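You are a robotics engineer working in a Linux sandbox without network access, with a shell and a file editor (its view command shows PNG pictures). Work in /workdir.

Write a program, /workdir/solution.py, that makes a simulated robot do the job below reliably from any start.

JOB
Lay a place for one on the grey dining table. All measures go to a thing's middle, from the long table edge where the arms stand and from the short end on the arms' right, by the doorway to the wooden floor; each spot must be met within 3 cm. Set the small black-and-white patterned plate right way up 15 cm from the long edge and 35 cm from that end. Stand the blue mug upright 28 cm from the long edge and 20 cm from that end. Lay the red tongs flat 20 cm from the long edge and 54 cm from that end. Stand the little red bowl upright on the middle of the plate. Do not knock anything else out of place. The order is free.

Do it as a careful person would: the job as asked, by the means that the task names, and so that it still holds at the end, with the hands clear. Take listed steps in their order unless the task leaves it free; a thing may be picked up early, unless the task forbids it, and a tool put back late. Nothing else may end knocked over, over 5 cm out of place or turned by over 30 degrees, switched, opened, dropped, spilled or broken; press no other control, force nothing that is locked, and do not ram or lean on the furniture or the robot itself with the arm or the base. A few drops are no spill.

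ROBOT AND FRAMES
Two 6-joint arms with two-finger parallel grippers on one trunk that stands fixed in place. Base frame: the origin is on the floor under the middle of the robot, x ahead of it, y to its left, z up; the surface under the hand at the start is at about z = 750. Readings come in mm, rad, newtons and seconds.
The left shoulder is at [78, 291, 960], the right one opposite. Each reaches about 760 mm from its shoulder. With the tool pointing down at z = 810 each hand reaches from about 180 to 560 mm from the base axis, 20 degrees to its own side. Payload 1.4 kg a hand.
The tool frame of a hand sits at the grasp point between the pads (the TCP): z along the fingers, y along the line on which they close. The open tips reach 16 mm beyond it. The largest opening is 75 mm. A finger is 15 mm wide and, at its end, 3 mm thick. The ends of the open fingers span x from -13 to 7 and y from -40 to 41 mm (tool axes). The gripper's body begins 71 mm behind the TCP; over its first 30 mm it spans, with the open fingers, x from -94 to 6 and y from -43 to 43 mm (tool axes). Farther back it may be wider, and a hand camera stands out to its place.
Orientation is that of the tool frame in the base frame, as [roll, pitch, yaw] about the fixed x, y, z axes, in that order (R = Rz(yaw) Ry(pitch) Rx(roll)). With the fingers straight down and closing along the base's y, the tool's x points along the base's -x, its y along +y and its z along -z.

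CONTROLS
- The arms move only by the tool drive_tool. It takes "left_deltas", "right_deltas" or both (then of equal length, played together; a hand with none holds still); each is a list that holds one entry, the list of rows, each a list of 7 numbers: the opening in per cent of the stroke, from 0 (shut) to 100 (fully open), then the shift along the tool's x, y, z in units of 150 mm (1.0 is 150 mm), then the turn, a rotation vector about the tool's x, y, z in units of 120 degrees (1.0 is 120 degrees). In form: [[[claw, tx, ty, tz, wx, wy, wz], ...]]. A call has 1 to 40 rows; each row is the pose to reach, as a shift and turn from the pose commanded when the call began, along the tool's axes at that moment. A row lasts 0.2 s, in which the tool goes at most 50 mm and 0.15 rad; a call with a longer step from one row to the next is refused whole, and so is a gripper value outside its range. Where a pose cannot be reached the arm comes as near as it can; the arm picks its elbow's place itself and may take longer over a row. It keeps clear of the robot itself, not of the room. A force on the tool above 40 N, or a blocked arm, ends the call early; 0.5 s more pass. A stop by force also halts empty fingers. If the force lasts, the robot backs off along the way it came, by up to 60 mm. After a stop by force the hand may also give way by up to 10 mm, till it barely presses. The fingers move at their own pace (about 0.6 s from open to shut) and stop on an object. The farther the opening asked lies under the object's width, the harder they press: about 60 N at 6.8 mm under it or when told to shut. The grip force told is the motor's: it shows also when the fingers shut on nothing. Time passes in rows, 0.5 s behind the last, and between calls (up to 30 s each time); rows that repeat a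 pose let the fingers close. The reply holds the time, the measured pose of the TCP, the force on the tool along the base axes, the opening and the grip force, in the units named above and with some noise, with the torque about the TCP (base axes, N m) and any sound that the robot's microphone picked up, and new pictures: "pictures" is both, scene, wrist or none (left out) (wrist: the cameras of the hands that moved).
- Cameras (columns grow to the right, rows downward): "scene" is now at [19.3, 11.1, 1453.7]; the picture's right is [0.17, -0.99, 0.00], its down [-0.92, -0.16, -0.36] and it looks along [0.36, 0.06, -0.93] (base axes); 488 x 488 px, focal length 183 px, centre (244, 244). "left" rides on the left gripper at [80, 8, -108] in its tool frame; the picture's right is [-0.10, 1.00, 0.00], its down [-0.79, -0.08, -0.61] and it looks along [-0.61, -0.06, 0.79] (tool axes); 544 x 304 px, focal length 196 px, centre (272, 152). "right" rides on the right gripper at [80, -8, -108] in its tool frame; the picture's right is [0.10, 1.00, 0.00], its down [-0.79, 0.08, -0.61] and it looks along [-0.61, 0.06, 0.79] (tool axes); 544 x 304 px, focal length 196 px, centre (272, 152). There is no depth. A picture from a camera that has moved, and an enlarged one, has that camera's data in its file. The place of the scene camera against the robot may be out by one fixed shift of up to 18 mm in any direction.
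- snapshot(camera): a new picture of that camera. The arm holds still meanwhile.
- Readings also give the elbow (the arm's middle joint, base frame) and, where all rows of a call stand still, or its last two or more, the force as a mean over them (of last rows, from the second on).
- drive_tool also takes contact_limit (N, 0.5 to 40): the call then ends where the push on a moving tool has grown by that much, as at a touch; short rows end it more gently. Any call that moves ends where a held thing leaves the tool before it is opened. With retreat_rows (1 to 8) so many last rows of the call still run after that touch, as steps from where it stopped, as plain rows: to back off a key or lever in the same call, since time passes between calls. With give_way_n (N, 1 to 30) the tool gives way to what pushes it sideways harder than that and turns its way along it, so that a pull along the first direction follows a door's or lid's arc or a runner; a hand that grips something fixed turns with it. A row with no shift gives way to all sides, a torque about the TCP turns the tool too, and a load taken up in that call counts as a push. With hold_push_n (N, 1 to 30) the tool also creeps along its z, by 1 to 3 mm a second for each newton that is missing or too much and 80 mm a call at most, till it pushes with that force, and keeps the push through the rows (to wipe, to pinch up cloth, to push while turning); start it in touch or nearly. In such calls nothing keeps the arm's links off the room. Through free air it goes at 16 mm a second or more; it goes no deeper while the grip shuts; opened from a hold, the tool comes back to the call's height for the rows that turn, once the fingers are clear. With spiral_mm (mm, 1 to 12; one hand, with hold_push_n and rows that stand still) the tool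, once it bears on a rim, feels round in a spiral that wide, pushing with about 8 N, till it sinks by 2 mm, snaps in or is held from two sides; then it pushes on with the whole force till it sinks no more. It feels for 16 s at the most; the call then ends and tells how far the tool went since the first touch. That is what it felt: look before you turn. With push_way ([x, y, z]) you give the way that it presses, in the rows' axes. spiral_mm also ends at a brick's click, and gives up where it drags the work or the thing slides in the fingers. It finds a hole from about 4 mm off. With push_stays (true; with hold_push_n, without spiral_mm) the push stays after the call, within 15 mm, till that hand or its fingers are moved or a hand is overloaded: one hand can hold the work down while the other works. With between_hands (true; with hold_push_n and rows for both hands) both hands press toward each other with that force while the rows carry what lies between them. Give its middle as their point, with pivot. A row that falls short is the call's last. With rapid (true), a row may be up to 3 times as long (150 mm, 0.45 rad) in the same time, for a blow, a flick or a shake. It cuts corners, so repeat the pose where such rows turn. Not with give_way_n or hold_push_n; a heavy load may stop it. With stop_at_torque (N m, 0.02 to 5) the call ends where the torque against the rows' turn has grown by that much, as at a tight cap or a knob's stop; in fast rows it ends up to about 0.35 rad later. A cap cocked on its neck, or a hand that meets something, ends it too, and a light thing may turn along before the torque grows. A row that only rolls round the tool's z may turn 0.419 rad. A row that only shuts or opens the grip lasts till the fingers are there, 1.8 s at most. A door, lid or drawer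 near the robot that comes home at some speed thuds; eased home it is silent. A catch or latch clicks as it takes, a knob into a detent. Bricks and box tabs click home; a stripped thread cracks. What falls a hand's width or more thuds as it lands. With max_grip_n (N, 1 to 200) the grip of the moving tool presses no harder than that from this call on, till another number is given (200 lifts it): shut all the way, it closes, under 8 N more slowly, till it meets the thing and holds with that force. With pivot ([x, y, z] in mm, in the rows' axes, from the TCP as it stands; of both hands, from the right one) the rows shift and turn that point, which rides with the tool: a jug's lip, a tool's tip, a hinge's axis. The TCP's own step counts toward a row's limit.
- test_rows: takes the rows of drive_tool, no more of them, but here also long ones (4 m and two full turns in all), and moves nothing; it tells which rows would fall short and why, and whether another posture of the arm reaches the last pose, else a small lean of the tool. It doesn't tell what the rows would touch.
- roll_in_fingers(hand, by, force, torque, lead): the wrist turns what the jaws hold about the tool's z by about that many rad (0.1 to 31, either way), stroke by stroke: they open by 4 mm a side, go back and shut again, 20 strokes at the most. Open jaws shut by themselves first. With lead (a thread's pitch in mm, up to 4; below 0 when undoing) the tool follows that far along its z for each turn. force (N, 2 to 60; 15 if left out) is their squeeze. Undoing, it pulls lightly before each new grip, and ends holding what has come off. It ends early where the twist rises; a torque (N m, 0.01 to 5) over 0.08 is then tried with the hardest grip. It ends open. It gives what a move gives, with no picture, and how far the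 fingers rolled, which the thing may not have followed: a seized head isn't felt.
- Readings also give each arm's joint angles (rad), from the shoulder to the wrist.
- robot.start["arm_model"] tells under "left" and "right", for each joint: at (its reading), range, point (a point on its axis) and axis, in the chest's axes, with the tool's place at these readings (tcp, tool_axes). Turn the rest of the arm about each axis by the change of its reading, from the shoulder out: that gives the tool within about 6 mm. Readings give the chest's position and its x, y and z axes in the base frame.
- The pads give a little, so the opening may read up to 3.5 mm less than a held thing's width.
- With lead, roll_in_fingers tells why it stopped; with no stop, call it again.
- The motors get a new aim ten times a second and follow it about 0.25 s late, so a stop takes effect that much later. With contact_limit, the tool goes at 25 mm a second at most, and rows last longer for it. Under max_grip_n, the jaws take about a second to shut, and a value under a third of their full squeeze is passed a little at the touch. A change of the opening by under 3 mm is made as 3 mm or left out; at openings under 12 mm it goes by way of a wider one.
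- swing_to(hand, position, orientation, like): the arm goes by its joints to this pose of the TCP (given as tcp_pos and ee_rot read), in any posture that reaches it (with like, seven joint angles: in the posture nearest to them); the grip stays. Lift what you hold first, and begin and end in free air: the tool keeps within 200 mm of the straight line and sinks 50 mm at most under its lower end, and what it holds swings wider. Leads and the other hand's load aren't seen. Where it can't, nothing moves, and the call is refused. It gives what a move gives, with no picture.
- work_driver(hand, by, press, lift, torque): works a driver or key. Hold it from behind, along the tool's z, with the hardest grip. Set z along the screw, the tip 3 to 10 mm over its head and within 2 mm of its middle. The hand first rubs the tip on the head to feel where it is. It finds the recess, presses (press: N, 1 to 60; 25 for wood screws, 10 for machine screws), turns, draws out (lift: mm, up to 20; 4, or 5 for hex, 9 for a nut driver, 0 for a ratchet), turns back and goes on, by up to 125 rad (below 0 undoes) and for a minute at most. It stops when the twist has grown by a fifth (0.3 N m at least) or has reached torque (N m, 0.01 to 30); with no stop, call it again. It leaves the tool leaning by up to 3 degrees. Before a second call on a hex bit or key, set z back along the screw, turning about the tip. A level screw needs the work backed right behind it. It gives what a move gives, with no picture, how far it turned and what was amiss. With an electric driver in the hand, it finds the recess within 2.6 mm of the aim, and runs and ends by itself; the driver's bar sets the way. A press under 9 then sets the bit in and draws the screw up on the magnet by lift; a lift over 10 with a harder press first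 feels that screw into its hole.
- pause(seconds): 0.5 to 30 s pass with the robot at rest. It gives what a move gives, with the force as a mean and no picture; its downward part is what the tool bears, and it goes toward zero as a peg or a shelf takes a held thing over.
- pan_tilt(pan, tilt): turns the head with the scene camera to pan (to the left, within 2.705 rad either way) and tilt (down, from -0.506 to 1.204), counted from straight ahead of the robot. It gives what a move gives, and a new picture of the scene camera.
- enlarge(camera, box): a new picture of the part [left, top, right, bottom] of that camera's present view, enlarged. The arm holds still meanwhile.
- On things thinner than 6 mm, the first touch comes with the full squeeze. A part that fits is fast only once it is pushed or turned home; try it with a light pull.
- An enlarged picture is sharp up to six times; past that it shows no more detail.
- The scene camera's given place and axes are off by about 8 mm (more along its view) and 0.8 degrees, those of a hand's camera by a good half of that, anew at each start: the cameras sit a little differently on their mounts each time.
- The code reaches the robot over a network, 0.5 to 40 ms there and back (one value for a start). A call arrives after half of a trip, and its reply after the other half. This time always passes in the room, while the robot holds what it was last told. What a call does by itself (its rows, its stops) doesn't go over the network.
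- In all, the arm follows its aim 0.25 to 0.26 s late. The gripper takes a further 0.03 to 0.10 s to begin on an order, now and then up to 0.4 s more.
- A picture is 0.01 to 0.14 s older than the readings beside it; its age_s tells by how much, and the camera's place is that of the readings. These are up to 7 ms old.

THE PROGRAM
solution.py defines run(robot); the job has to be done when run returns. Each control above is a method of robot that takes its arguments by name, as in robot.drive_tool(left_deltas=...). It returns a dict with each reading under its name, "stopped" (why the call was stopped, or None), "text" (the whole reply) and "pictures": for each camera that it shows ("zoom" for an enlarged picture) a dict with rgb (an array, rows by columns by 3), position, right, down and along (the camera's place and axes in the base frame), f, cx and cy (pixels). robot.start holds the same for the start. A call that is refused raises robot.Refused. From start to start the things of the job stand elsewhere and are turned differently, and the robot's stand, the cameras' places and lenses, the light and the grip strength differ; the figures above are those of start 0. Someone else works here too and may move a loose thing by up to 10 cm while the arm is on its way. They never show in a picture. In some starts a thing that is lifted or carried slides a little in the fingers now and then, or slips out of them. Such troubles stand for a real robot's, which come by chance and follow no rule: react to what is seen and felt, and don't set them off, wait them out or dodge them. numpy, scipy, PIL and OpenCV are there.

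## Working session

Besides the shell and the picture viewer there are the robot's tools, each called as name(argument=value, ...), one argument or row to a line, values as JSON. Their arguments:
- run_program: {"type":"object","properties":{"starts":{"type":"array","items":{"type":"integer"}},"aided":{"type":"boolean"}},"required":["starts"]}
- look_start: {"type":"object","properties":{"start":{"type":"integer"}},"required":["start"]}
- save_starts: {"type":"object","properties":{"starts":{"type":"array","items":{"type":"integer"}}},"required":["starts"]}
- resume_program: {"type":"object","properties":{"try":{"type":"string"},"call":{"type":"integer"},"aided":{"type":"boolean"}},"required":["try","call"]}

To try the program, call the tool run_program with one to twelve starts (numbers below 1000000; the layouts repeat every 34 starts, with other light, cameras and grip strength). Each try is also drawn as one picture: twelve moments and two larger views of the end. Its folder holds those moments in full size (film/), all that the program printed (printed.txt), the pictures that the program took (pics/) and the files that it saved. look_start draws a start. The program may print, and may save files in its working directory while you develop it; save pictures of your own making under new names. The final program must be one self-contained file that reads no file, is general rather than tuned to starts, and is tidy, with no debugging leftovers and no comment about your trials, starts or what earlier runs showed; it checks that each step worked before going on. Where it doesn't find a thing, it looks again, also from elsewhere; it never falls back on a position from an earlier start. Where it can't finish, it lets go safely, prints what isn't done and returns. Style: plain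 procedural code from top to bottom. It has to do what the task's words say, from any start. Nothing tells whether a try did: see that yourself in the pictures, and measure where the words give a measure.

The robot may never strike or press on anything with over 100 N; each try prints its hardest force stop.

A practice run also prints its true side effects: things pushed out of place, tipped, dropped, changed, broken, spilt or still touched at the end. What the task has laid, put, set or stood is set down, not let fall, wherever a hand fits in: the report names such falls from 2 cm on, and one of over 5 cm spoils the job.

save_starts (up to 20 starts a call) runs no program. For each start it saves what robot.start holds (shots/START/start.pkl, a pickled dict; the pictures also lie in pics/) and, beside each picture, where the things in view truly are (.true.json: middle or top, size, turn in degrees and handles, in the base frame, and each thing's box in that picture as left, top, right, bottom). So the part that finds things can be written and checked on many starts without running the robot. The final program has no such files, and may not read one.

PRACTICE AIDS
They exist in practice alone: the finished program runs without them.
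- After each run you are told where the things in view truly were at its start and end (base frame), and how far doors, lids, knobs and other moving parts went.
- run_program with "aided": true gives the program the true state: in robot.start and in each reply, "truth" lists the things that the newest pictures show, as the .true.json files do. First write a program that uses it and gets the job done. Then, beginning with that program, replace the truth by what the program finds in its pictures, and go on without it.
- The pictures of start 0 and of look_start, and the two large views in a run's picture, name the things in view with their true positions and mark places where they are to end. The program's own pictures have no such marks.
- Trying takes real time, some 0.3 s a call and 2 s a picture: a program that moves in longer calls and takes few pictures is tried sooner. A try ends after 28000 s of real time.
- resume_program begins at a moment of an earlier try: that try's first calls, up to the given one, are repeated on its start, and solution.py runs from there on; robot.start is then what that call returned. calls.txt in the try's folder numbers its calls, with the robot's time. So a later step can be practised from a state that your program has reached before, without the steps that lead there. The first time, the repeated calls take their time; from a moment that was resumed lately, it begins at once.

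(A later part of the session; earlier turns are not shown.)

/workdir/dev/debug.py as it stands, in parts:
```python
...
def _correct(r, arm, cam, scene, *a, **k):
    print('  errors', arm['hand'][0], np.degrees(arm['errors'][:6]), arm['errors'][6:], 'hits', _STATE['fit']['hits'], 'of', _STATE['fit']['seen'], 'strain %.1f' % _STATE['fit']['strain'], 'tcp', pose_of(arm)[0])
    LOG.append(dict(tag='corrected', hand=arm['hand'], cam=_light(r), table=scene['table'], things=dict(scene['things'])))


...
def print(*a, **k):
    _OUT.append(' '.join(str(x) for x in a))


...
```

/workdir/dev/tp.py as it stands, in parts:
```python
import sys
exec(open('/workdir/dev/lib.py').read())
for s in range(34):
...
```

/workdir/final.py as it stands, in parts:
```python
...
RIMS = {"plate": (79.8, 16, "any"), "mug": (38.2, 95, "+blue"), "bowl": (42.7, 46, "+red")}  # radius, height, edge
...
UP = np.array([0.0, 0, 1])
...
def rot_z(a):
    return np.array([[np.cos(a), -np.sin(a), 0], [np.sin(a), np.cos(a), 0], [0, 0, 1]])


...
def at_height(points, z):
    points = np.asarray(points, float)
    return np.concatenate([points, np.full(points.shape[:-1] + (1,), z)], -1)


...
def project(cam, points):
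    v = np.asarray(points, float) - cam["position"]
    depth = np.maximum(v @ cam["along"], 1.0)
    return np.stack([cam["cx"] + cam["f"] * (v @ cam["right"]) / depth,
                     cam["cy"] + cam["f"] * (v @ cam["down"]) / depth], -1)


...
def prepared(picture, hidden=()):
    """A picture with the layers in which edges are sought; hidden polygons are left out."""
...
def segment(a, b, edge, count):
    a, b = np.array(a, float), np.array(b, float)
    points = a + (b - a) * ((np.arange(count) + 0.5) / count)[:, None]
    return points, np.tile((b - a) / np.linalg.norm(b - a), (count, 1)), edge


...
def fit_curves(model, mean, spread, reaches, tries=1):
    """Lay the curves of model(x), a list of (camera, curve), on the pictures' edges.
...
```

View /workdir/pics/a.png

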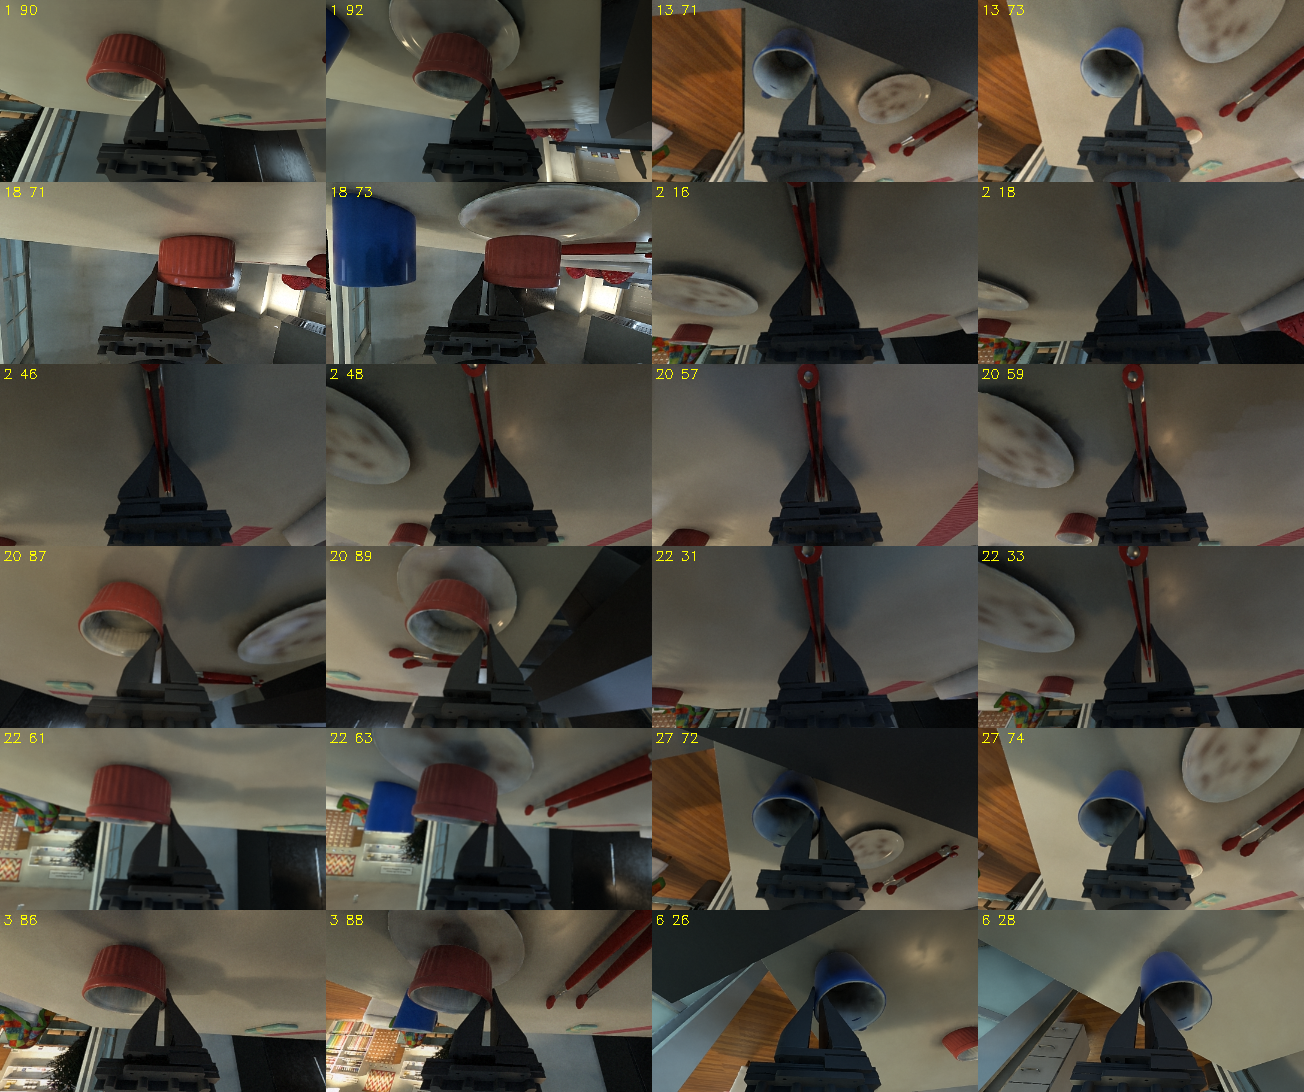

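```bash
cd /workdir; cat > dev/t0.py <<'E'
exec(open('/workdir/dev/lib.py').read())
def prep(c):
    p=prepared(c); p['clear']=c['clear']; return p
def arc(centre, radius, facing, half, edge, count):
    a = facing + half * np.linspace(-1, 1, 2*count+1)[1::2]
    outward = np.stack([np.cos(a), np.sin(a), 0 * a], 1)
    return centre + radius * outward, np.cross(UP, outward), edge
def outline(name,thing,eye,x):
    radius,height,edge=RIMS[name]; c=thing[:2]+x[:2]
    rim,foot=at_height(c,750+height),at_height(c,752)
    dx,dy=eye[:2]-c; facing,half=np.arctan2(dy,dx),np.arccos(min(radius/np.hypot(dx,dy),0.9))
    cur=[arc(rim,radius+x[2],facing,half,edge,30),arc(rim,radius+x[3],facing+np.pi,np.pi-half,'any',24),arc(foot,radius+x[4],facing,half,edge.replace('+','-'),24)]
    for s,e in ((1,edge),(-1,edge.replace('+','-'))):
        o=rot_z(facing+s*half)[:,0]
        cur.append(segment(rim+(radius+x[5])*o-8*UP,foot+(radius+x[6])*o+4*UP,e,8))
    return cur
for name in ('mug','bowl'):
  for kind in ('wrist','head'):
    R=[];H=[]
    for f in sorted(glob.glob('/workdir/runs/010_start*/log.pkl')):
        L=pickle.load(open(f,'rb'))
        for i,l in enumerate(L):
            if kind=='wrist' and l['tag']=='corrected' and name in l['things']: c=l['cam'];t=l['things'][name]
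            elif kind=='head' and i==8: c=L[6 if name=='mug' else 7]['cam'];t=l['things'][name]
            else: continue
            if kind=='wrist' and np.linalg.norm(c['position'][:2]-t[:2])>170: continue
            c=prep(c)
            ft=fit_curves(lambda x:[(c,cv) for cv in outline(name,t,c['position'],x)],np.zeros(7),[1,1,2,2,3,3,3],(6,3,2))
            if ft['hits'].sum()>40: R.append(ft['x']);H.append(np.r_[ft['hits'],ft['seen']])
    print(name,kind,len(R),np.median(R,0),np.std(R,0),np.mean(H,0))
E
python dev/t0.py
```

```text
mug wrist 39 [-0.   0.  -0.1  0.3 -0.6  1.2  0.1] [0.1 0.2 0.1 0.3 0.5 0.5 0.5] [23.8 19.3 13.4  5.8  5.4 29.9 22.5 20.   7.8  8. ]
mug head 12 [ 0.1 -0.2  0.1  0.2 -1.2  0.8 -0. ] [0.1 0.1 0.2 0.2 0.3 0.3 0.3] [24.6 20.8 13.4  4.9  5.7 30.  24.  22.9  7.5  8. ]
bowl wrist 10 [ 0.1 -0.1  0.   0.   0.1  0.9  0.2] [0.1 0.1 0.1 0.2 0.3 0.4 0.3] [22.7 17.2  7.5  4.1  4.8 30.  23.5 11.5  7.8  7.7]
bowl head 12 [ 0.  -0.1 -0.   0.1 -0.1  1.4  0.3] [0.1 0.  0.1 0.1 0.2 0.2 0.2] [22.9 21.6 18.2  5.6  5.1 30.  24.  24.   8.   8. ]
```

```bash
cd /workdir; cat mk.sh; wc -l dev/*.py; cat dev/p1_geometry.py
```

```text
#!/bin/bash
cd /workdir; cat dev/p1_geometry.py dev/p2_pictures.py dev/p3_arms.py dev/p4_plans.py dev/p5_job.py > final.py
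if [ "$1" = final ]; then cp final.py solution.py; else cat final.py dev/debug.py $1 > solution.py; fi
python -m py_compile solution.py; wc -l solution.py
   35 dev/base.py
   86 dev/debug.py
   35 dev/e1.py
   33 dev/e2.py
   32 dev/e3.py
   55 dev/fit0.py
   31 dev/lib.py
  154 dev/p1_geometry.py
  250 dev/p2_pictures.py
  224 dev/p3_arms.py
  252 dev/p4_plans.py
   86 dev/p5_job.py
   61 dev/see0.py
   17 dev/show.py
   20 dev/t.py
   30 dev/t0.py
   11 dev/tp.py
   15 dev/tp2.py
   38 dev/vis.py
   23 dev/x1.py
 1488 total
"""Lay a place for one: plate, red bowl on the plate, blue mug and red tongs.

The head camera measures the table and the things on it. The hand cameras correct
the arms' readings and check each grip. One thing is moved at a time, and the table
is looked at anew after every move. Lengths are in mm, angles in rad.
"""
from itertools import combinations

import cv2
import numpy as np
from scipy.spatial.transform import Rotation

# The job: distances from the long edge and from the right-hand end.
SPOTS = {"plate": (150, 350), "mug": (280, 200), "tongs": (200, 540)}
ORDER = ("plate", "tongs", "mug", "bowl")
GOOD_ENOUGH = 12
MOST_MOVES = 14
LEAST_GAP = 7

# The table and the things.
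TOP = 750.0
TABLE_DEPTH, TABLE_LENGTH, TABLE_THICKNESS = 935, 1360, 25
PLATE_FLOOR = 4
RIMS = {"plate": (79.8, 16, "any"), "mug": (38.2, 95, "+blue"), "bowl": (42.7, 46, "+red")}  # radius, height, edge
MIDDLES = {"plate": (0, 0), "bowl": (0, 0), "mug": (9, 0), "tongs": (-3, 7)}  # in the thing's own axes
CARRY_HEIGHTS = {"plate": 25, "mug": 18, "tongs": 20, "bowl": 32}
WEIGHTS = {"plate": 2.0, "mug": 2.5, "tongs": 1.0, "bowl": 1.6}  # N
WORK_AREA = np.array([(150, -480, TOP), (150, 600, TOP), (800, -480, TOP)])

# The robot.
HANDS = ("left", "right")
SHOULDERS = {"left": np.array([60.0, 300, 960]), "right": np.array([60.0, -300, 960])}
JOINTS_LOW = np.array([-2.5, -1.48, 0.45, -1.48, -1.48, -2.0])
JOINTS_HIGH = np.array([2.5, 2.0, 3.0, 1.48, 1.48, 2.0])
JOINT_FRICTION = np.radians([0.2, 0.6, 0.45, 0.35, 0.4, 0.3])
JOINT_STIFFNESS = np.array([80, 80, 80, 10, 10, 10]) * 1000  # N mm per rad
RAISED = np.array([0, 0, 1.6, 1.45, 0, 0])
PARKED = {"left": RAISED + [0.7, 0, 0, 0, 0, 0], "right": RAISED - [0.4, 0, 0, 0, 0, 0]}
SHELF_LOW, SHELF_HIGH = np.array([-80, -420, 828]), np.array([158, 420, 895])  # the board that bears the arms
STROKE = 75.0
FINGER = np.array([(5, 0, 16), (5, 3, 16), (-11.5, 3, 16), (-11.5, 0, 16), (5, 6, -2), (-29, 2, -4), (5, 14, -25),
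                   (5, 0, -25), (-46.5, 2, -25), (-62, 0, -45), (5, 22, -48), (5, 0, -60), (-62, 0, -60)])  # y from its pad
HAND_BALLS = np.array([(x, y, -86, 18) for x in (-78, -44, -10) for y in (-25, 25)]
                      + [(-44, 0, -125, 33), (-44, 0, -166, 33), (15, 0, -115, 14), (48, 0, -115, 14), (80, 0, -112, 26)])
UP = np.array([0.0, 0, 1])


# ---------------------------------------------------------------- geometry

def rot_x(a):
    return np.array([[1, 0, 0], [0, np.cos(a), -np.sin(a)], [0, np.sin(a), np.cos(a)]])


def rot_y(a):
    return np.array([[np.cos(a), 0, np.sin(a)], [0, 1, 0], [-np.sin(a), 0, np.cos(a)]])


def rot_z(a):
    return np.array([[np.cos(a), -np.sin(a), 0], [np.sin(a), np.cos(a), 0], [0, 0, 1]])


def rot_vec(v):
    return Rotation.from_rotvec(v).as_matrix()


def turn_of(axes):
    return Rotation.from_matrix(axes).as_rotvec()


def wrapped(a):
    return (a + np.pi) % (2 * np.pi) - np.pi


def placed(frame, points):
    """Points (x, y) given in a flat frame (x, y, yaw), in the base frame."""
    return np.asarray(frame[:2]) + np.asarray(points, float) @ rot_z(frame[2])[:2, :2].T


def within(frame, points):
    """The reverse of placed."""
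    return (np.asarray(points, float)[..., :2] - frame[:2]) @ rot_z(frame[2])[:2, :2]


def at_height(points, z):
    points = np.asarray(points, float)
    return np.concatenate([points, np.full(points.shape[:-1] + (1,), z)], -1)


def arm_frames(hand, q):
    """Place and axes of the elbow, the wrist's first joint and the tool."""
    axes = rot_z(q[0]) @ rot_y(q[1])
    elbow = SHOULDERS[hand] + rot_z(q[0]) @ [20, 0, 0] + axes @ [0, 0, 264]
    forearm = axes @ rot_y(q[2])
    wrist, wrist_axes = elbow + forearm @ [-60, 0, 245], forearm @ rot_y(q[3])
    tool_axes = wrist_axes @ rot_x(q[4]) @ rot_z(q[5])
    tool = wrist + wrist_axes @ [0, 0, 74] + tool_axes @ [44, 0, 166.3]
    return (elbow, forearm), (wrist, wrist_axes), (tool, tool_axes)


def forward(hand, q):
    return arm_frames(hand, q)[2]


def inverse(hand, point, axes):
    """Joint angles for a tool pose, or None if it is too far."""
    w = point - axes @ [44, 0, 166.3] - SHOULDERS[hand]
    yaw = np.arctan2(w[1], w[0])
    m = rot_z(-yaw) @ axes
    pitch = np.arctan2(m[0, 2], m[2, 2]) % (2 * np.pi)
    out, up = np.hypot(w[0], w[1]) - 20 - 74 * np.sin(pitch), w[2] - 74 * np.cos(pitch)
    forearm = np.hypot(60, 245)
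    cosine = (out ** 2 + up ** 2 - 264 ** 2 - forearm ** 2) / (2 * 264 * forearm)
    if abs(cosine) > 1:
        return None
    bend = np.arccos(cosine)
    shoulder = np.arctan2(out, up) - np.arctan2(forearm * np.sin(bend), 264 + forearm * cosine)
    elbow = bend + np.arctan2(60, 245)
    return np.array([yaw, shoulder, elbow, pitch - shoulder - elbow,
                     -np.arcsin(np.clip(m[1, 2], -1, 1)), np.arctan2(m[1, 0], m[1, 1])])


def tool_axes(heading, lean, roll=0.0):
    """Fingers pointing down, leant toward the heading, and rolled about themselves."""
    return rot_z(heading) @ rot_y(np.pi - lean) @ rot_z(roll)


def read_joints(reply, hand):
    j, sign = reply[hand + "_joint angles"], -1 if hand == "left" else 1
    return np.array([sign * j[0], j[1], j[3], j[4], sign * (j[5] - np.pi / 2), sign * j[6]])


def read_pose(reply, hand):
    return np.array(reply[hand + "_tcp_pos"], float), Rotation.from_euler("xyz", reply[hand + "_ee_rot"]).as_matrix()


def error_shift(hand, errors):
    """An arm's errors are six joint offsets and the tool's shift in the raised posture."""
    return errors[6:9] + forward(hand, RAISED)[0] - forward(hand, RAISED + errors[:6])[0]


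def true_pose(hand, q, errors):
    point, axes = forward(hand, q + errors[:6])
    return point + error_shift(hand, errors), axes


def joints_for(arm, point, axes, slack=0.0):
    """The joint readings at which the tool truly has this pose, or None."""
    q = inverse(arm["hand"], point - arm["shift"], axes)
    if q is None:
        return None
    q = q - arm["errors"][:6]
    return q if np.all(q > JOINTS_LOW - slack) and np.all(q < JOINTS_HIGH + slack) else None
```

```bash
cd /workdir; cat dev/p2_pictures.py
```

```text
# ---------------------------------------------------------------- pictures

def project(cam, points):
    v = np.asarray(points, float) - cam["position"]
    depth = np.maximum(v @ cam["along"], 1.0)
    return np.stack([cam["cx"] + cam["f"] * (v @ cam["right"]) / depth,
                     cam["cy"] + cam["f"] * (v @ cam["down"]) / depth], -1)


def sample(image, pixels):
    pixels = np.clip(pixels, -5000, 5000).astype(np.float32) - 0.5
    return cv2.remap(image, pixels[..., 0], pixels[..., 1], cv2.INTER_LINEAR)


def moved(cam, turn, position):
    return dict(cam, position=position, **{k: turn @ cam[k] for k in ("right", "down", "along")})


def prepared(picture, hidden=()):
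    """A picture with the layers in which edges are sought; hidden polygons are left out."""
    rgb = cv2.GaussianBlur(picture["rgb"].astype(np.float32), (0, 0), 0.8)
    logs = np.log(rgb + 12)
    clear = np.zeros(rgb.shape[:2], np.uint8)
    clear[3:-3, 3:-3] = 1
    for polygon in hidden:
        cv2.fillPoly(clear, [np.int32(polygon)], 0)
    pale = rgb[..., 2] / (np.percentile(rgb[..., 2], 70) + 10)
    r, g, b = np.moveaxis(logs - np.median(logs[pale >= np.percentile(pale, 65)], 0), -1, 0)
    return dict(picture, clear=clear, any=logs, dark=-logs.mean(2), pale=pale,
                red=np.maximum(r - g - np.maximum(g - b, 0), 0), blue=np.maximum(b - r, 0))


def circle(centre, radius, edge, axes=np.eye(3), count=80):
    """A curve is (points, tangents, edge). The edge names a layer, and whether it rises to the curve's right."""
    a = np.arange(count) * 2 * np.pi / count
    outward = np.stack([np.cos(a), np.sin(a), 0 * a], 1)
    return centre + radius * outward @ axes.T, np.cross(UP, outward) @ axes.T, edge


def segment(a, b, edge, count):
    a, b = np.array(a, float), np.array(b, float)
    points = a + (b - a) * ((np.arange(count) + 0.5) / count)[:, None]
    return points, np.tile((b - a) / np.linalg.norm(b - a), (count, 1)), edge


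def find_edges(cam, curve, reach):
    """For each point of a curve: the nearest strong edge, its normal, its weight, and whether it is in view."""
    points, tangents, edge = curve
    pixels = project(cam, points)
    along = project(cam, points + tangents) - pixels
    along /= np.linalg.norm(along, axis=1, keepdims=True) + 1e-9
    normal = along[:, ::-1] * [-1, 1]
    steps = np.arange(-reach - 1.5, reach + 1.6, 0.5)
    probes = pixels[:, None] + normal[:, None] * steps[:, None]
    values = sum(sample(cam[edge.strip("+-")], probes + d * along[:, None]) for d in (-1.5, 0, 1.5)) / 3
    rise = values[:, 4:] - values[:, :-4]
    rise = np.linalg.norm(rise, axis=-1) / 1.7 if edge == "any" else rise * (1 if edge[0] == "+" else -1)
    clear = sample(cam["clear"], probes)[:, 2:-2] > 0
    rise, steps, rows = rise * clear, steps[2:-2], np.arange(len(points))
    best = np.argmax(np.sqrt(np.maximum(rise, 0)) * np.exp(-0.25 * (steps / reach) ** 2), 1).clip(1, len(steps) - 2)
    before, peak, after = (rise[rows, best + k] for k in (-1, 0, 1))
    offset = steps[best] + 0.5 * np.clip(0.5 * (before - after) / np.minimum(before - 2 * peak + after, -1e-6), -1, 1)
    found = (peak > 0.035) & (peak >= before) & (peak >= after) & clear[rows, best - 1] & clear[rows, best + 1]
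    return pixels + normal * offset[:, None], normal, found * np.clip(peak / 0.12, 0, 1), clear[:, len(steps) // 2]


def fit_once(model, mean, root, reaches, u):
    def pixels_at(u):
        return np.concatenate([project(cam, curve[0]) for cam, curve in model(mean + root @ u)])

    for reach in reaches:
        found = [find_edges(cam, curve, reach) for cam, curve in model(mean + root @ u)]
        edges, normals, weights, seen = (np.concatenate(part) for part in zip(*found))
        normals = normals * (weights > 0)[:, None]
        pixels = pixels_at(u)
        misses = ((pixels - edges) * normals).sum(1)
        slopes = np.stack([((pixels_at(u + 1e-3 * e) - pixels) * normals).sum(1) * 1e3 for e in np.eye(len(u))], 1)
        step = np.zeros(len(u))
        for width in (1, 0.7, 0.5, 0.4, 0.4, 0.4):
            w = weights / (1 + ((misses + slopes @ step) / (reach * width)) ** 2) ** 2 / 4
            stiffness = slopes.T @ (slopes * w[:, None]) + np.eye(len(u))
            step = -np.linalg.solve(stiffness, slopes.T @ (w * misses) + u)
        u = u + step
    hit = (weights > 0) & (abs(((pixels_at(u) - edges) * normals).sum(1)) < 1.2)
    starts = np.cumsum([0] + [len(part[0]) for part in found[:-1]])
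    return {"x": mean + root @ u, "cov": root @ np.linalg.inv(stiffness) @ root.T, "strain": u @ u,
            "hits": np.add.reduceat(hit * 1, starts), "seen": np.add.reduceat(seen * 1, starts),
            "score": weights @ hit - u @ u / 2}


def fit_curves(model, mean, spread, reaches, tries=1):
    """Lay the curves of model(x), a list of (camera, curve), on the pictures' edges.

    x is expected at mean, with this spread (deviations or a covariance).
    """
    mean = np.array(mean, float)
    root = np.diag(spread) if np.ndim(spread) == 1 else np.linalg.cholesky(spread)
    starts = np.random.default_rng(0).normal(size=(tries, len(mean)))
    starts[0] = 0
    return max((fit_once(model, mean, root, reaches, u) for u in starts), key=lambda fit: fit["score"])


def from_above(cam, layer, grid, z):
    """A layer as it lies in the level plane at z, and where the camera sees that plane."""
    pixels = project(cam, at_height(grid, z))
    clear = cv2.erode(sample(cam["clear"], pixels), np.ones((5, 5), np.uint8), borderValue=0)
    return sample(cam[layer], pixels), clear


def grid_over(low, high, step):
    return np.stack(np.meshgrid(np.arange(low[0], high[0], step), np.arange(low[1], high[1], step), indexing="ij"), -1)


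def pattern_sum(image, offsets, weights):
    """At each cell, the weighted mean of the image over a pattern of offsets (in cells)."""
    half = int(np.abs(offsets).max()) + 2
    kernel = np.zeros((2 * half + 1, 2 * half + 1), np.float32)
    np.add.at(kernel, tuple(np.round(offsets + half).astype(int).T), weights / len(offsets))
    return cv2.filter2D(np.float32(image), -1, kernel, borderType=cv2.BORDER_CONSTANT)


def peak_of(scores, grid):
    best = np.unravel_index(np.argmax(scores), scores.shape)
    return scores[best], grid[best]


# ---------------------------------------------------------------- the table and the things

def table_curves(table, near_z=TOP):
    """The right end, far edge, left end and near edge."""
    a, b, c, d = placed(table, [(0, 0), (TABLE_DEPTH, 0), (TABLE_DEPTH, TABLE_LENGTH), (0, TABLE_LENGTH)])
    return [segment([*p, z], [*q, z], "-pale", count)
            for p, q, z, count in ((a, b, TOP, 70), (b, c, TOP, 70), (c, d, TOP, 40), (d, a, near_z, 140))]


def strongest_line(cam, yaw, across, offsets, stretch):
    """The offset at which a line along one table axis best parts pale from dark, and how well."""
    points = np.zeros((len(offsets), len(stretch), 2))
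    points[..., across], points[..., 1 - across] = offsets[:, None], stretch
    pale, clear = from_above(cam, "pale", placed((0, 0, yaw), points), TOP)
    drop = np.log((pale[:-4] + 0.15) / (pale[4:] + 0.15)) * clear[2:-2]
    scores = drop.clip(-0.5, 0.5).mean(1)
    return offsets[2 + np.argmax(scores)], scores.max()


def find_table(views):
    """The table's corner and yaw, and the head camera's error in tilt and height; None if unclear."""
    yaws = np.radians(np.arange(-15, 15.1, 0.5))
    far = [strongest_line(views[0], yaw, 0, np.arange(850, 1450, 4.0), np.arange(-200, 700, 10.0)) for yaw in yaws]
    best = np.argmax([score for _, score in far])
    yaw, near = yaws[best], far[best][0] - TABLE_DEPTH
    right = max((strongest_line(views[0], yaw + d, 1, np.arange(-100, -700, -3.0), near + np.arange(100, 800, 10.0))
                 for d in np.radians(np.arange(-2, 2.1, 0.5))), key=lambda line: line[1])[0]

    def model(x):
        cams = [moved(cam, rot_vec([x[3], x[4], 0]), cam["position"] + x[5] * UP) for cam in views]
        return [(cam, curve) for cam in cams for curve in table_curves(x[:3], TOP - TABLE_THICKNESS)]

    fit = fit_curves(model, [*placed((0, 0, yaw), (near, right)), yaw, 0, 0, 0],
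                     [20, 12, 0.015, 0.01, 0.01, 12], (16, 8, 4, 2), tries=8)
    right_hits, far_hits, _, near_hits = fit["hits"].reshape(-1, 4).sum(0)
    return fit["x"] if min(right_hits, far_hits, near_hits) >= 20 and fit["strain"] < 40 else None


def rim_curve(name, thing, wider=0.0):
    radius, height, edge = RIMS[name]
    return circle(at_height(thing[:2], thing[3] + height), radius + wider, edge)


def spot_rim(cam, name, low, high):
    """Where in this box a picture looks most like the rim of a round thing."""
    radius, height, edge = RIMS[name]
    grid = grid_over(low - radius, high + radius, 2.0)
    layer, clear = from_above(cam, edge.strip("+"), grid, TOP + height)
    layer = cv2.GaussianBlur(layer if edge == "any" else np.maximum(layer, 0.2), (0, 0), 1.0)
    gx, gy = (g * clear[..., None] for g in np.gradient(np.atleast_3d(layer), axis=(0, 1)))
    power = (gx ** 2 + gy ** 2).mean(2)
    a = np.arange(240) * 2 * np.pi / 240
    ring = np.stack([np.cos(a), np.sin(a)], 1) * radius / 2
    if edge == "any":
        parts = ((gx ** 2 - gy ** 2).mean(2), np.cos(2 * a)), ((2 * gx * gy).mean(2), np.sin(2 * a))
        scale = power + 0.012 ** 2
    else:
        parts = (gx[..., 0], np.cos(a)), (gy[..., 0], np.sin(a))
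        scale = np.sqrt(power + 0.05 ** 2)
    scores = sum(pattern_sum(part / scale, ring, weights) for part, weights in parts)
    return peak_of(scores * np.all((grid >= low) & (grid <= high), -1), grid)[1]


def measure_rim(cam, name, guess):
    """The thing (x, y, yaw, foot height) if its rim is near the guess, level and of the right size."""
    fit = fit_curves(lambda x: [(cam, rim_curve(name, [x[0], x[1], 0, guess[3]], x[2]))],
                     [guess[0], guess[1], 0], [5, 5, 1], (6, 3, 2))
    if fit["hits"][0] < max(22, 0.33 * fit["seen"][0]) or abs(fit["x"][2]) > 1.5:
        return None
    return np.array([fit["x"][0], fit["x"][1], guess[2], guess[3]])


def handle_direction(cam, mug):
    """The direction in which a handle best explains the blue outside the mug's body."""
    radius, height, _ = RIMS["mug"]
    body = np.zeros(cam["blue"].shape, np.uint8)
    outline = np.vstack([circle(at_height(mug[:2], z), radius + 5, None)[0] for z in (TOP, TOP + height)])
    cv2.fillConvexPoly(body, cv2.convexHull(np.int32(project(cam, outline))), 1)
    blue = cam["blue"] > max(0.3, 0.28 * np.percentile(cam["blue"][body > 0], 85))
    outside = cam["clear"] > body
    loop = np.array([(38, 0, 78), (56, 0, 80), (68, 0, 70), (69, 0, 52), (54, 0, 32), (38, 0, 24)])
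    scale = cam["f"] / np.linalg.norm(cam["position"] - at_height(mug[:2], TOP + 60))
    scores, yaws = [], np.radians(np.arange(-180, 180, 4))
    for yaw in yaws:
        line = [np.int32(project(cam, at_height(mug[:2], TOP) + loop @ rot_z(yaw).T))]
        wide, thin = (cv2.polylines(0 * body, line, False, 1, round(width * scale) + 1) & outside for width in (14, 4))
        scores.append(int((wide & blue).sum()) - int((thin & ~blue).sum()))
    return yaws[np.argmax(scores)]


def spot_tongs(cam, low, high, yaws, step):
    """The tongs (x, y, yaw, foot height) that best match a picture, and the share of their legs that shows red."""
    grid = grid_over(low - 150, high + 150, step)
    red, clear = from_above(cam, "red", grid, TOP + 15)
    disc = cv2.getStructuringElement(cv2.MORPH_ELLIPSE, (int(44 / step) | 1,) * 2)
    legs = np.clip((cv2.morphologyEx(red, cv2.MORPH_TOPHAT, disc) - 0.1) / 0.25, 0, 1) * clear
    along = np.r_[-104:38:3.0, 82:134:3.0]  # from the hinge to the tips, without the steel parts
    pattern = np.vstack([np.stack([along, side * (20 + 0.107 * along)], 1) for side in (1, -1)])
    soft, inside = cv2.GaussianBlur(legs, (0, 0), 2.5 / step), np.all((grid >= low) & (grid <= high), -1)
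    matches = [(*peak_of(pattern_sum(soft, placed((0, 0, yaw), pattern) / step, 1.0) * inside, grid), yaw) for yaw in yaws]
    _, point, yaw = max(matches, key=lambda match: match[0])
    cells = tuple(np.int32((placed((*point, yaw), pattern) - grid[0, 0]) / step).T)
    near_red = cv2.dilate(legs, np.ones((int(7 / step) | 1,) * 2, np.uint8))
    return np.array([*point, yaw, TOP]), near_red[cells].sum() / max(clear[cells].sum(), len(pattern) / 3)


def measure_thing(cam, name, guess, leeway):
    """The thing as this picture shows it near the guess, or None."""
    low, high = guess[:2] - leeway, guess[:2] + leeway
    if name == "tongs":
        tongs, share = spot_tongs(cam, low, high, guess[2] + np.radians(np.arange(-6, 6.1, 1)), 1.0)
        return tongs if share > 0.65 else None
    return measure_rim(cam, name, np.array([*spot_rim(cam, name, low, high), *guess[2:]]))


def spot_thing(cam, name, table):
    """A rough guess at a thing anywhere on the part of the table that the arms serve."""
    corners = placed(table, [(0, 0), (700, 0), (700, 980), (0, 980)])
    low, high = corners.min(0), corners.max(0)
    if name == "tongs":
        return spot_tongs(cam, low, high, np.radians(np.arange(-180, 180, 4)), 2.5)[0]
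    return np.array([*spot_rim(cam, name, low, high), 0, TOP])
```

```bash
cd /workdir; cat dev/p3_arms.py
```

```text
# ---------------------------------------------------------------- moving an arm

def new_arm(start, hand):
    """What is known of an arm: its readings, its command, and the errors of both."""
    errors = np.r_[np.radians([0, 0, 0.6, 0, 0, 0]), 0, 0, 0]
    spread = np.r_[np.radians([0.6, 0.3, 0.5, 1.6, 1.3, 2.0]), 10, 10, 4]
    q = read_joints(start, hand)
    return {"hand": hand, "q": q, "command": q, "way": np.zeros(6), "sag": np.zeros(6), "opening": STROKE,
            "weight": 0.0, "load_at": np.zeros(3),
            "errors": errors, "cov": np.diag(spread ** 2), "shift": error_shift(hand, errors),
            "mount": find_mount(start, hand), "reply": start}


def pose_of(arm):
    return true_pose(arm["hand"], arm["q"], arm["errors"])


def drive(robot, arm, commands, opening=None, pictures="none", **options):
    """Send joint commands as rows. Returns why the arm was stopped, or None."""
    hand = arm["hand"]
    arm["opening"] = arm["opening"] if opening is None else opening
    for first in range(0, len(commands), 40):
        point, axes = forward(hand, arm["command"])
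        poses = [forward(hand, q) for q in commands[first:first + 40]]
        rows = [[100 * arm["opening"] / STROKE, *axes.T @ (p - point) / 150, *turn_of(axes.T @ r) / np.radians(120)]
                for p, r in poses]
        reply = robot.drive_tool(**{hand + "_deltas": [np.array(rows).tolist()]}, pictures=pictures, **options)
        arm.update(reply=reply, q=read_joints(reply, hand), command=commands[first:first + 40][-1])
        if reply["stopped"]:
            arm.update(command=arm["q"], way=np.zeros(6), sag=np.zeros(6))
            return reply["stopped"]
    return None


def paced(hand, path, pace):
    """A joint path cut into rows of at most pace mm, easing in and out."""
    path = np.vstack([np.linspace(a, b, 2 + int(abs(b - a).max() / 0.03))[:-1] for a, b in zip(path, path[1:])] + [path[-1]])
    poses = [forward(hand, q) for q in path]
    steps = [max(np.linalg.norm(p - q), np.linalg.norm(turn_of(r.T @ s)) * 330, 1e-6) for (p, r), (q, s) in zip(poses, poses[1:])]
    length = np.r_[0, np.cumsum(steps)]
    count = int(length[-1] / pace) + 3
    speeds = np.minimum(np.minimum(np.arange(1, count + 1), np.arange(count, 0, -1)) / 3, 1)
    marks = np.cumsum(speeds) / speeds.sum() * length[-1]
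    return np.stack([np.interp(marks, length, joint) for joint in path.T], 1)


def lead(arm, q, way):
    """How far each joint's command must lead it, against its friction and the load in the hand."""
    poses = [forward(arm["hand"], q + step) for step in np.vstack([np.zeros(6), 1e-3 * np.eye(6)])]
    heights = np.array([(point + axes @ arm["load_at"])[2] for point, axes in poses])
    return JOINT_FRICTION * way + arm["weight"] * (heights[1:] - heights[0]) * 1e3 / JOINT_STIFFNESS


def follow(robot, arm, path, pace, free=True, **options):
    """Go along a joint path. In free air, what the arm still trails is learnt for the next move."""
    commands, last, way = [], arm["q"].copy(), arm["way"].copy()
    for q in paced(arm["hand"], [arm["q"], *path], pace):
        moving = abs(q - last) > 0.001
        way = np.clip(way + moving * np.sign(q - last), -1, 1)
        last = np.where(moving, q, last)
        commands.append(q + arm["sag"] + lead(arm, q, way))
    commands.append(commands[-1])
    arm["way"] = way
    stop = drive(robot, arm, limited(arm, commands), **options)
    if free and not stop:
        arm["sag"] = np.clip(arm["command"] - arm["q"] - lead(arm, arm["q"], way), -0.04, 0.04)
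    return stop


def limited(arm, commands):
    """The commands, with further rows put in wherever a step would be too long."""
    rows = []
    for a, b in zip([arm["command"], *commands], commands):
        (p, r), (q, s) = forward(arm["hand"], a), forward(arm["hand"], b)
        count = 1 + int(max(np.linalg.norm(p - q) / 46, np.linalg.norm(turn_of(r.T @ s)) / 0.14))
        rows.extend(np.linspace(a, b, count + 1)[1:])
    return rows


def straight(poses, step=10.0):
    """Tool poses along straight lines through the given ones, without the first."""
    line = []
    for (p, r), (q, s) in zip(poses, poses[1:]):
        turn = turn_of(r.T @ s)
        count = 1 + int(max(np.linalg.norm(q - p), 200 * np.linalg.norm(turn)) / step)
        line += [(p + (q - p) * t, r @ rot_vec(turn * t)) for t in np.arange(1, count + 1) / count]
    return line


def reach(robot, arm, poses, pace, **options):
    """Take the tool through true poses. Returns why it didn't get there, or None."""
    path = [joints_for(arm, *pose, slack=0.03) for pose in straight([pose_of(arm), *poses])]
    if path[-1] is None:
        return "out of reach"
    return follow(robot, arm, [q for q in path if q is not None], pace, **options)


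def settle(robot, arm, pose, tolerance, **options):
    """Work off what the tool trails behind a pose."""
    for _ in range(3):
        if np.linalg.norm(pose_of(arm)[0] - pose[0]) < tolerance:
            break
        stop = reach(robot, arm, [pose], 8, **options)
        if stop:
            return stop
    return None


def set_fingers(robot, arm, opening, **options):
    """Open or shut the fingers with the arm at rest. Returns the gap that they read."""
    drive(robot, arm, [arm["command"]] * 4, opening, **options)
    return arm["reply"][arm["hand"] + "_finger_gap"]


def turned_to(q):
    """The raised posture, swung toward where these joint angles lead."""
    return np.r_[q[0], RAISED[1:4], q[4:] * 0.5]


def park(robot, arm):
    """Raise the arm and swing it out of the head camera's view."""
    for _ in range(3):
        if not follow(robot, arm, [turned_to(arm["q"]), PARKED[arm["hand"]]], 42, opening=STROKE):
            return


# ---------------------------------------------------------------- the hand cameras

def find_mount(start, hand):
    """The hand camera's place and axes in the tool frame, from the outline of the open fingers."""
    point, axes = read_pose(start, hand)
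    picture = start["pictures"][hand]
    cam = prepared(moved(picture, axes.T, axes.T @ (picture["position"] - point)))
    corners = np.array([(-46.5, 40.5, -25), (-11.5, 38.7, 16), (5, 38, 16), (5, 41.1, 16), (5, 43.9, -2), (5, 51.5, -25)])
    outline = [segment(a * [1, side, 1], b * [1, side, 1], edge, count) for side, edge in ((1, "+dark"), (-1, "-dark"))
               for a, b, count in zip(corners, corners[1:], (16, 6, 2, 10, 12))]

    def shifted(x):
        return moved(cam, rot_vec(x[3:]), cam["position"] + x[:3])

    fit = fit_curves(lambda x: [(shifted(x), curve) for curve in outline], np.zeros(6),
                     [4, 4, 4, 0.006, 0.006, 0.006], (14, 8, 4, 2), tries=4)
    return {key: shifted(fit["x"])[key] for key in ("position", "right", "down", "along")}


def finger_points(opening):
    return [(FINGER + [0, opening / 2, 0]) * [1, side, 1] for side in (1, -1)]


def hand_picture(arm, reply):
    """A hand camera's picture, placed in the tool frame, with the gripper left out."""
    cam = dict(reply["pictures"][arm["hand"]], **arm["mount"])
    body = np.array([(x, y, z) for x in (-94, 6) for y in (-52, 52) for z in (-62, -90)])
    parts = finger_points(reply[arm["hand"] + "_finger_gap"]) + [body]
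    grown = [(project(cam, part)[:, None] + [(4, 4), (4, -4), (-4, 4), (-4, -4)]).reshape(-1, 2) for part in parts]
    return prepared(cam, [cv2.convexHull(np.int32(pixels)) for pixels in grown])


def look(robot, arm):
    drive(robot, arm, [arm["command"]], pictures="wrist")
    return hand_picture(arm, arm["reply"])


def carried_by(cam, point, axes):
    return moved(cam, axes, point + axes @ cam["position"])


def correct_arm(arm, cam, scene, tries=1):
    """Learn the arm's errors from where its camera sees the rims and the table's edges."""
    curves = [rim_curve(name, thing) for name, thing in scene["things"].items() if name in RIMS]
    curves += table_curves(scene["table"])[:2]

    def model(errors):
        view = carried_by(cam, *true_pose(arm["hand"], arm["q"], errors))
        return [(view, curve) for curve in curves]

    drift = np.diag(np.r_[np.radians([0.1, 0.1, 0.1, 0.3, 0.3, 0.3]), 1.5, 1.5, 1.2] ** 2)
    fit = fit_curves(model, arm["errors"], arm["cov"] + drift, (16, 8, 4, 2), tries)
    if fit["hits"].sum() >= 25 and fit["strain"] < 30:
        arm.update(errors=fit["x"], cov=fit["cov"], shift=error_shift(arm["hand"], fit["x"]))
    return carried_by(cam, *pose_of(arm))


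# ---------------------------------------------------------------- the head camera

def head_view(robot, scene, points):
    """An enlarged picture from the head that covers these points."""
    head = scene["head"]
    pixels = project(head, points)
    middle, half = (pixels.max(0) + pixels.min(0)) / 2, np.ptp(pixels, axis=0).max() / 2
    box = np.clip(np.r_[middle - half, middle + half], 0, len(head["rgb"]))
    picture = robot.enlarge(camera="scene", box=[int(v) for v in box])["pictures"]["zoom"]
    shelf = project(picture, at_height([(170, -430), (170, 430), (-60, 430), (-60, -430)], SHELF_HIGH[2]))
    return moved(prepared(picture, [shelf]), scene["tilt"], picture["position"] + scene["rise"] * UP)


def survey_table(robot, arms, pan, tilt):
    """Turn the head and measure the table. Its near edge shows only beside the left arm, stretched forward."""
    follow(robot, arms["left"], [np.array([-0.15, 0.55, 1.15, 1.2, 0, 0])], 42)
    scene = {"head": robot.pan_tilt(pan=pan, tilt=tilt)["pictures"]["scene"], "tilt": np.eye(3), "rise": 0.0, "things": {}}
    views = [head_view(robot, scene, at_height(corners, TOP))
             for corners in ([(100, -900), (100, 1500), (1500, -900)], [(100, 500), (300, 1000), (100, 1000)])]
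    park(robot, arms["left"])
    table = find_table(views + [head_view(robot, scene, WORK_AREA)])
    if table is None:
        return None
    return dict(scene, table=table[:3], tilt=rot_vec([table[3], table[4], 0]), rise=table[5])


def survey_things(robot, scene):
    """Find the things anew from the head, with both arms parked."""
    overview, things = head_view(robot, scene, WORK_AREA), {}
    for name in ORDER:
        guess = spot_thing(overview, name, scene["table"])
        if name == "bowl" and "plate" in things and np.linalg.norm(guess[:2] - things["plate"][:2]) < RIMS["plate"][0]:
            guess[3] += PLATE_FLOOR
        close = head_view(robot, scene, at_height(guess[:2] + [(-170, -170), (170, 170), (-170, 170)], TOP + 25))
        thing = measure_thing(close, name, guess, 12)
        if thing is not None:
            thing[2] = handle_direction(close, thing) if name == "mug" else thing[2]
            things[name] = thing
    scene["things"] = things
```

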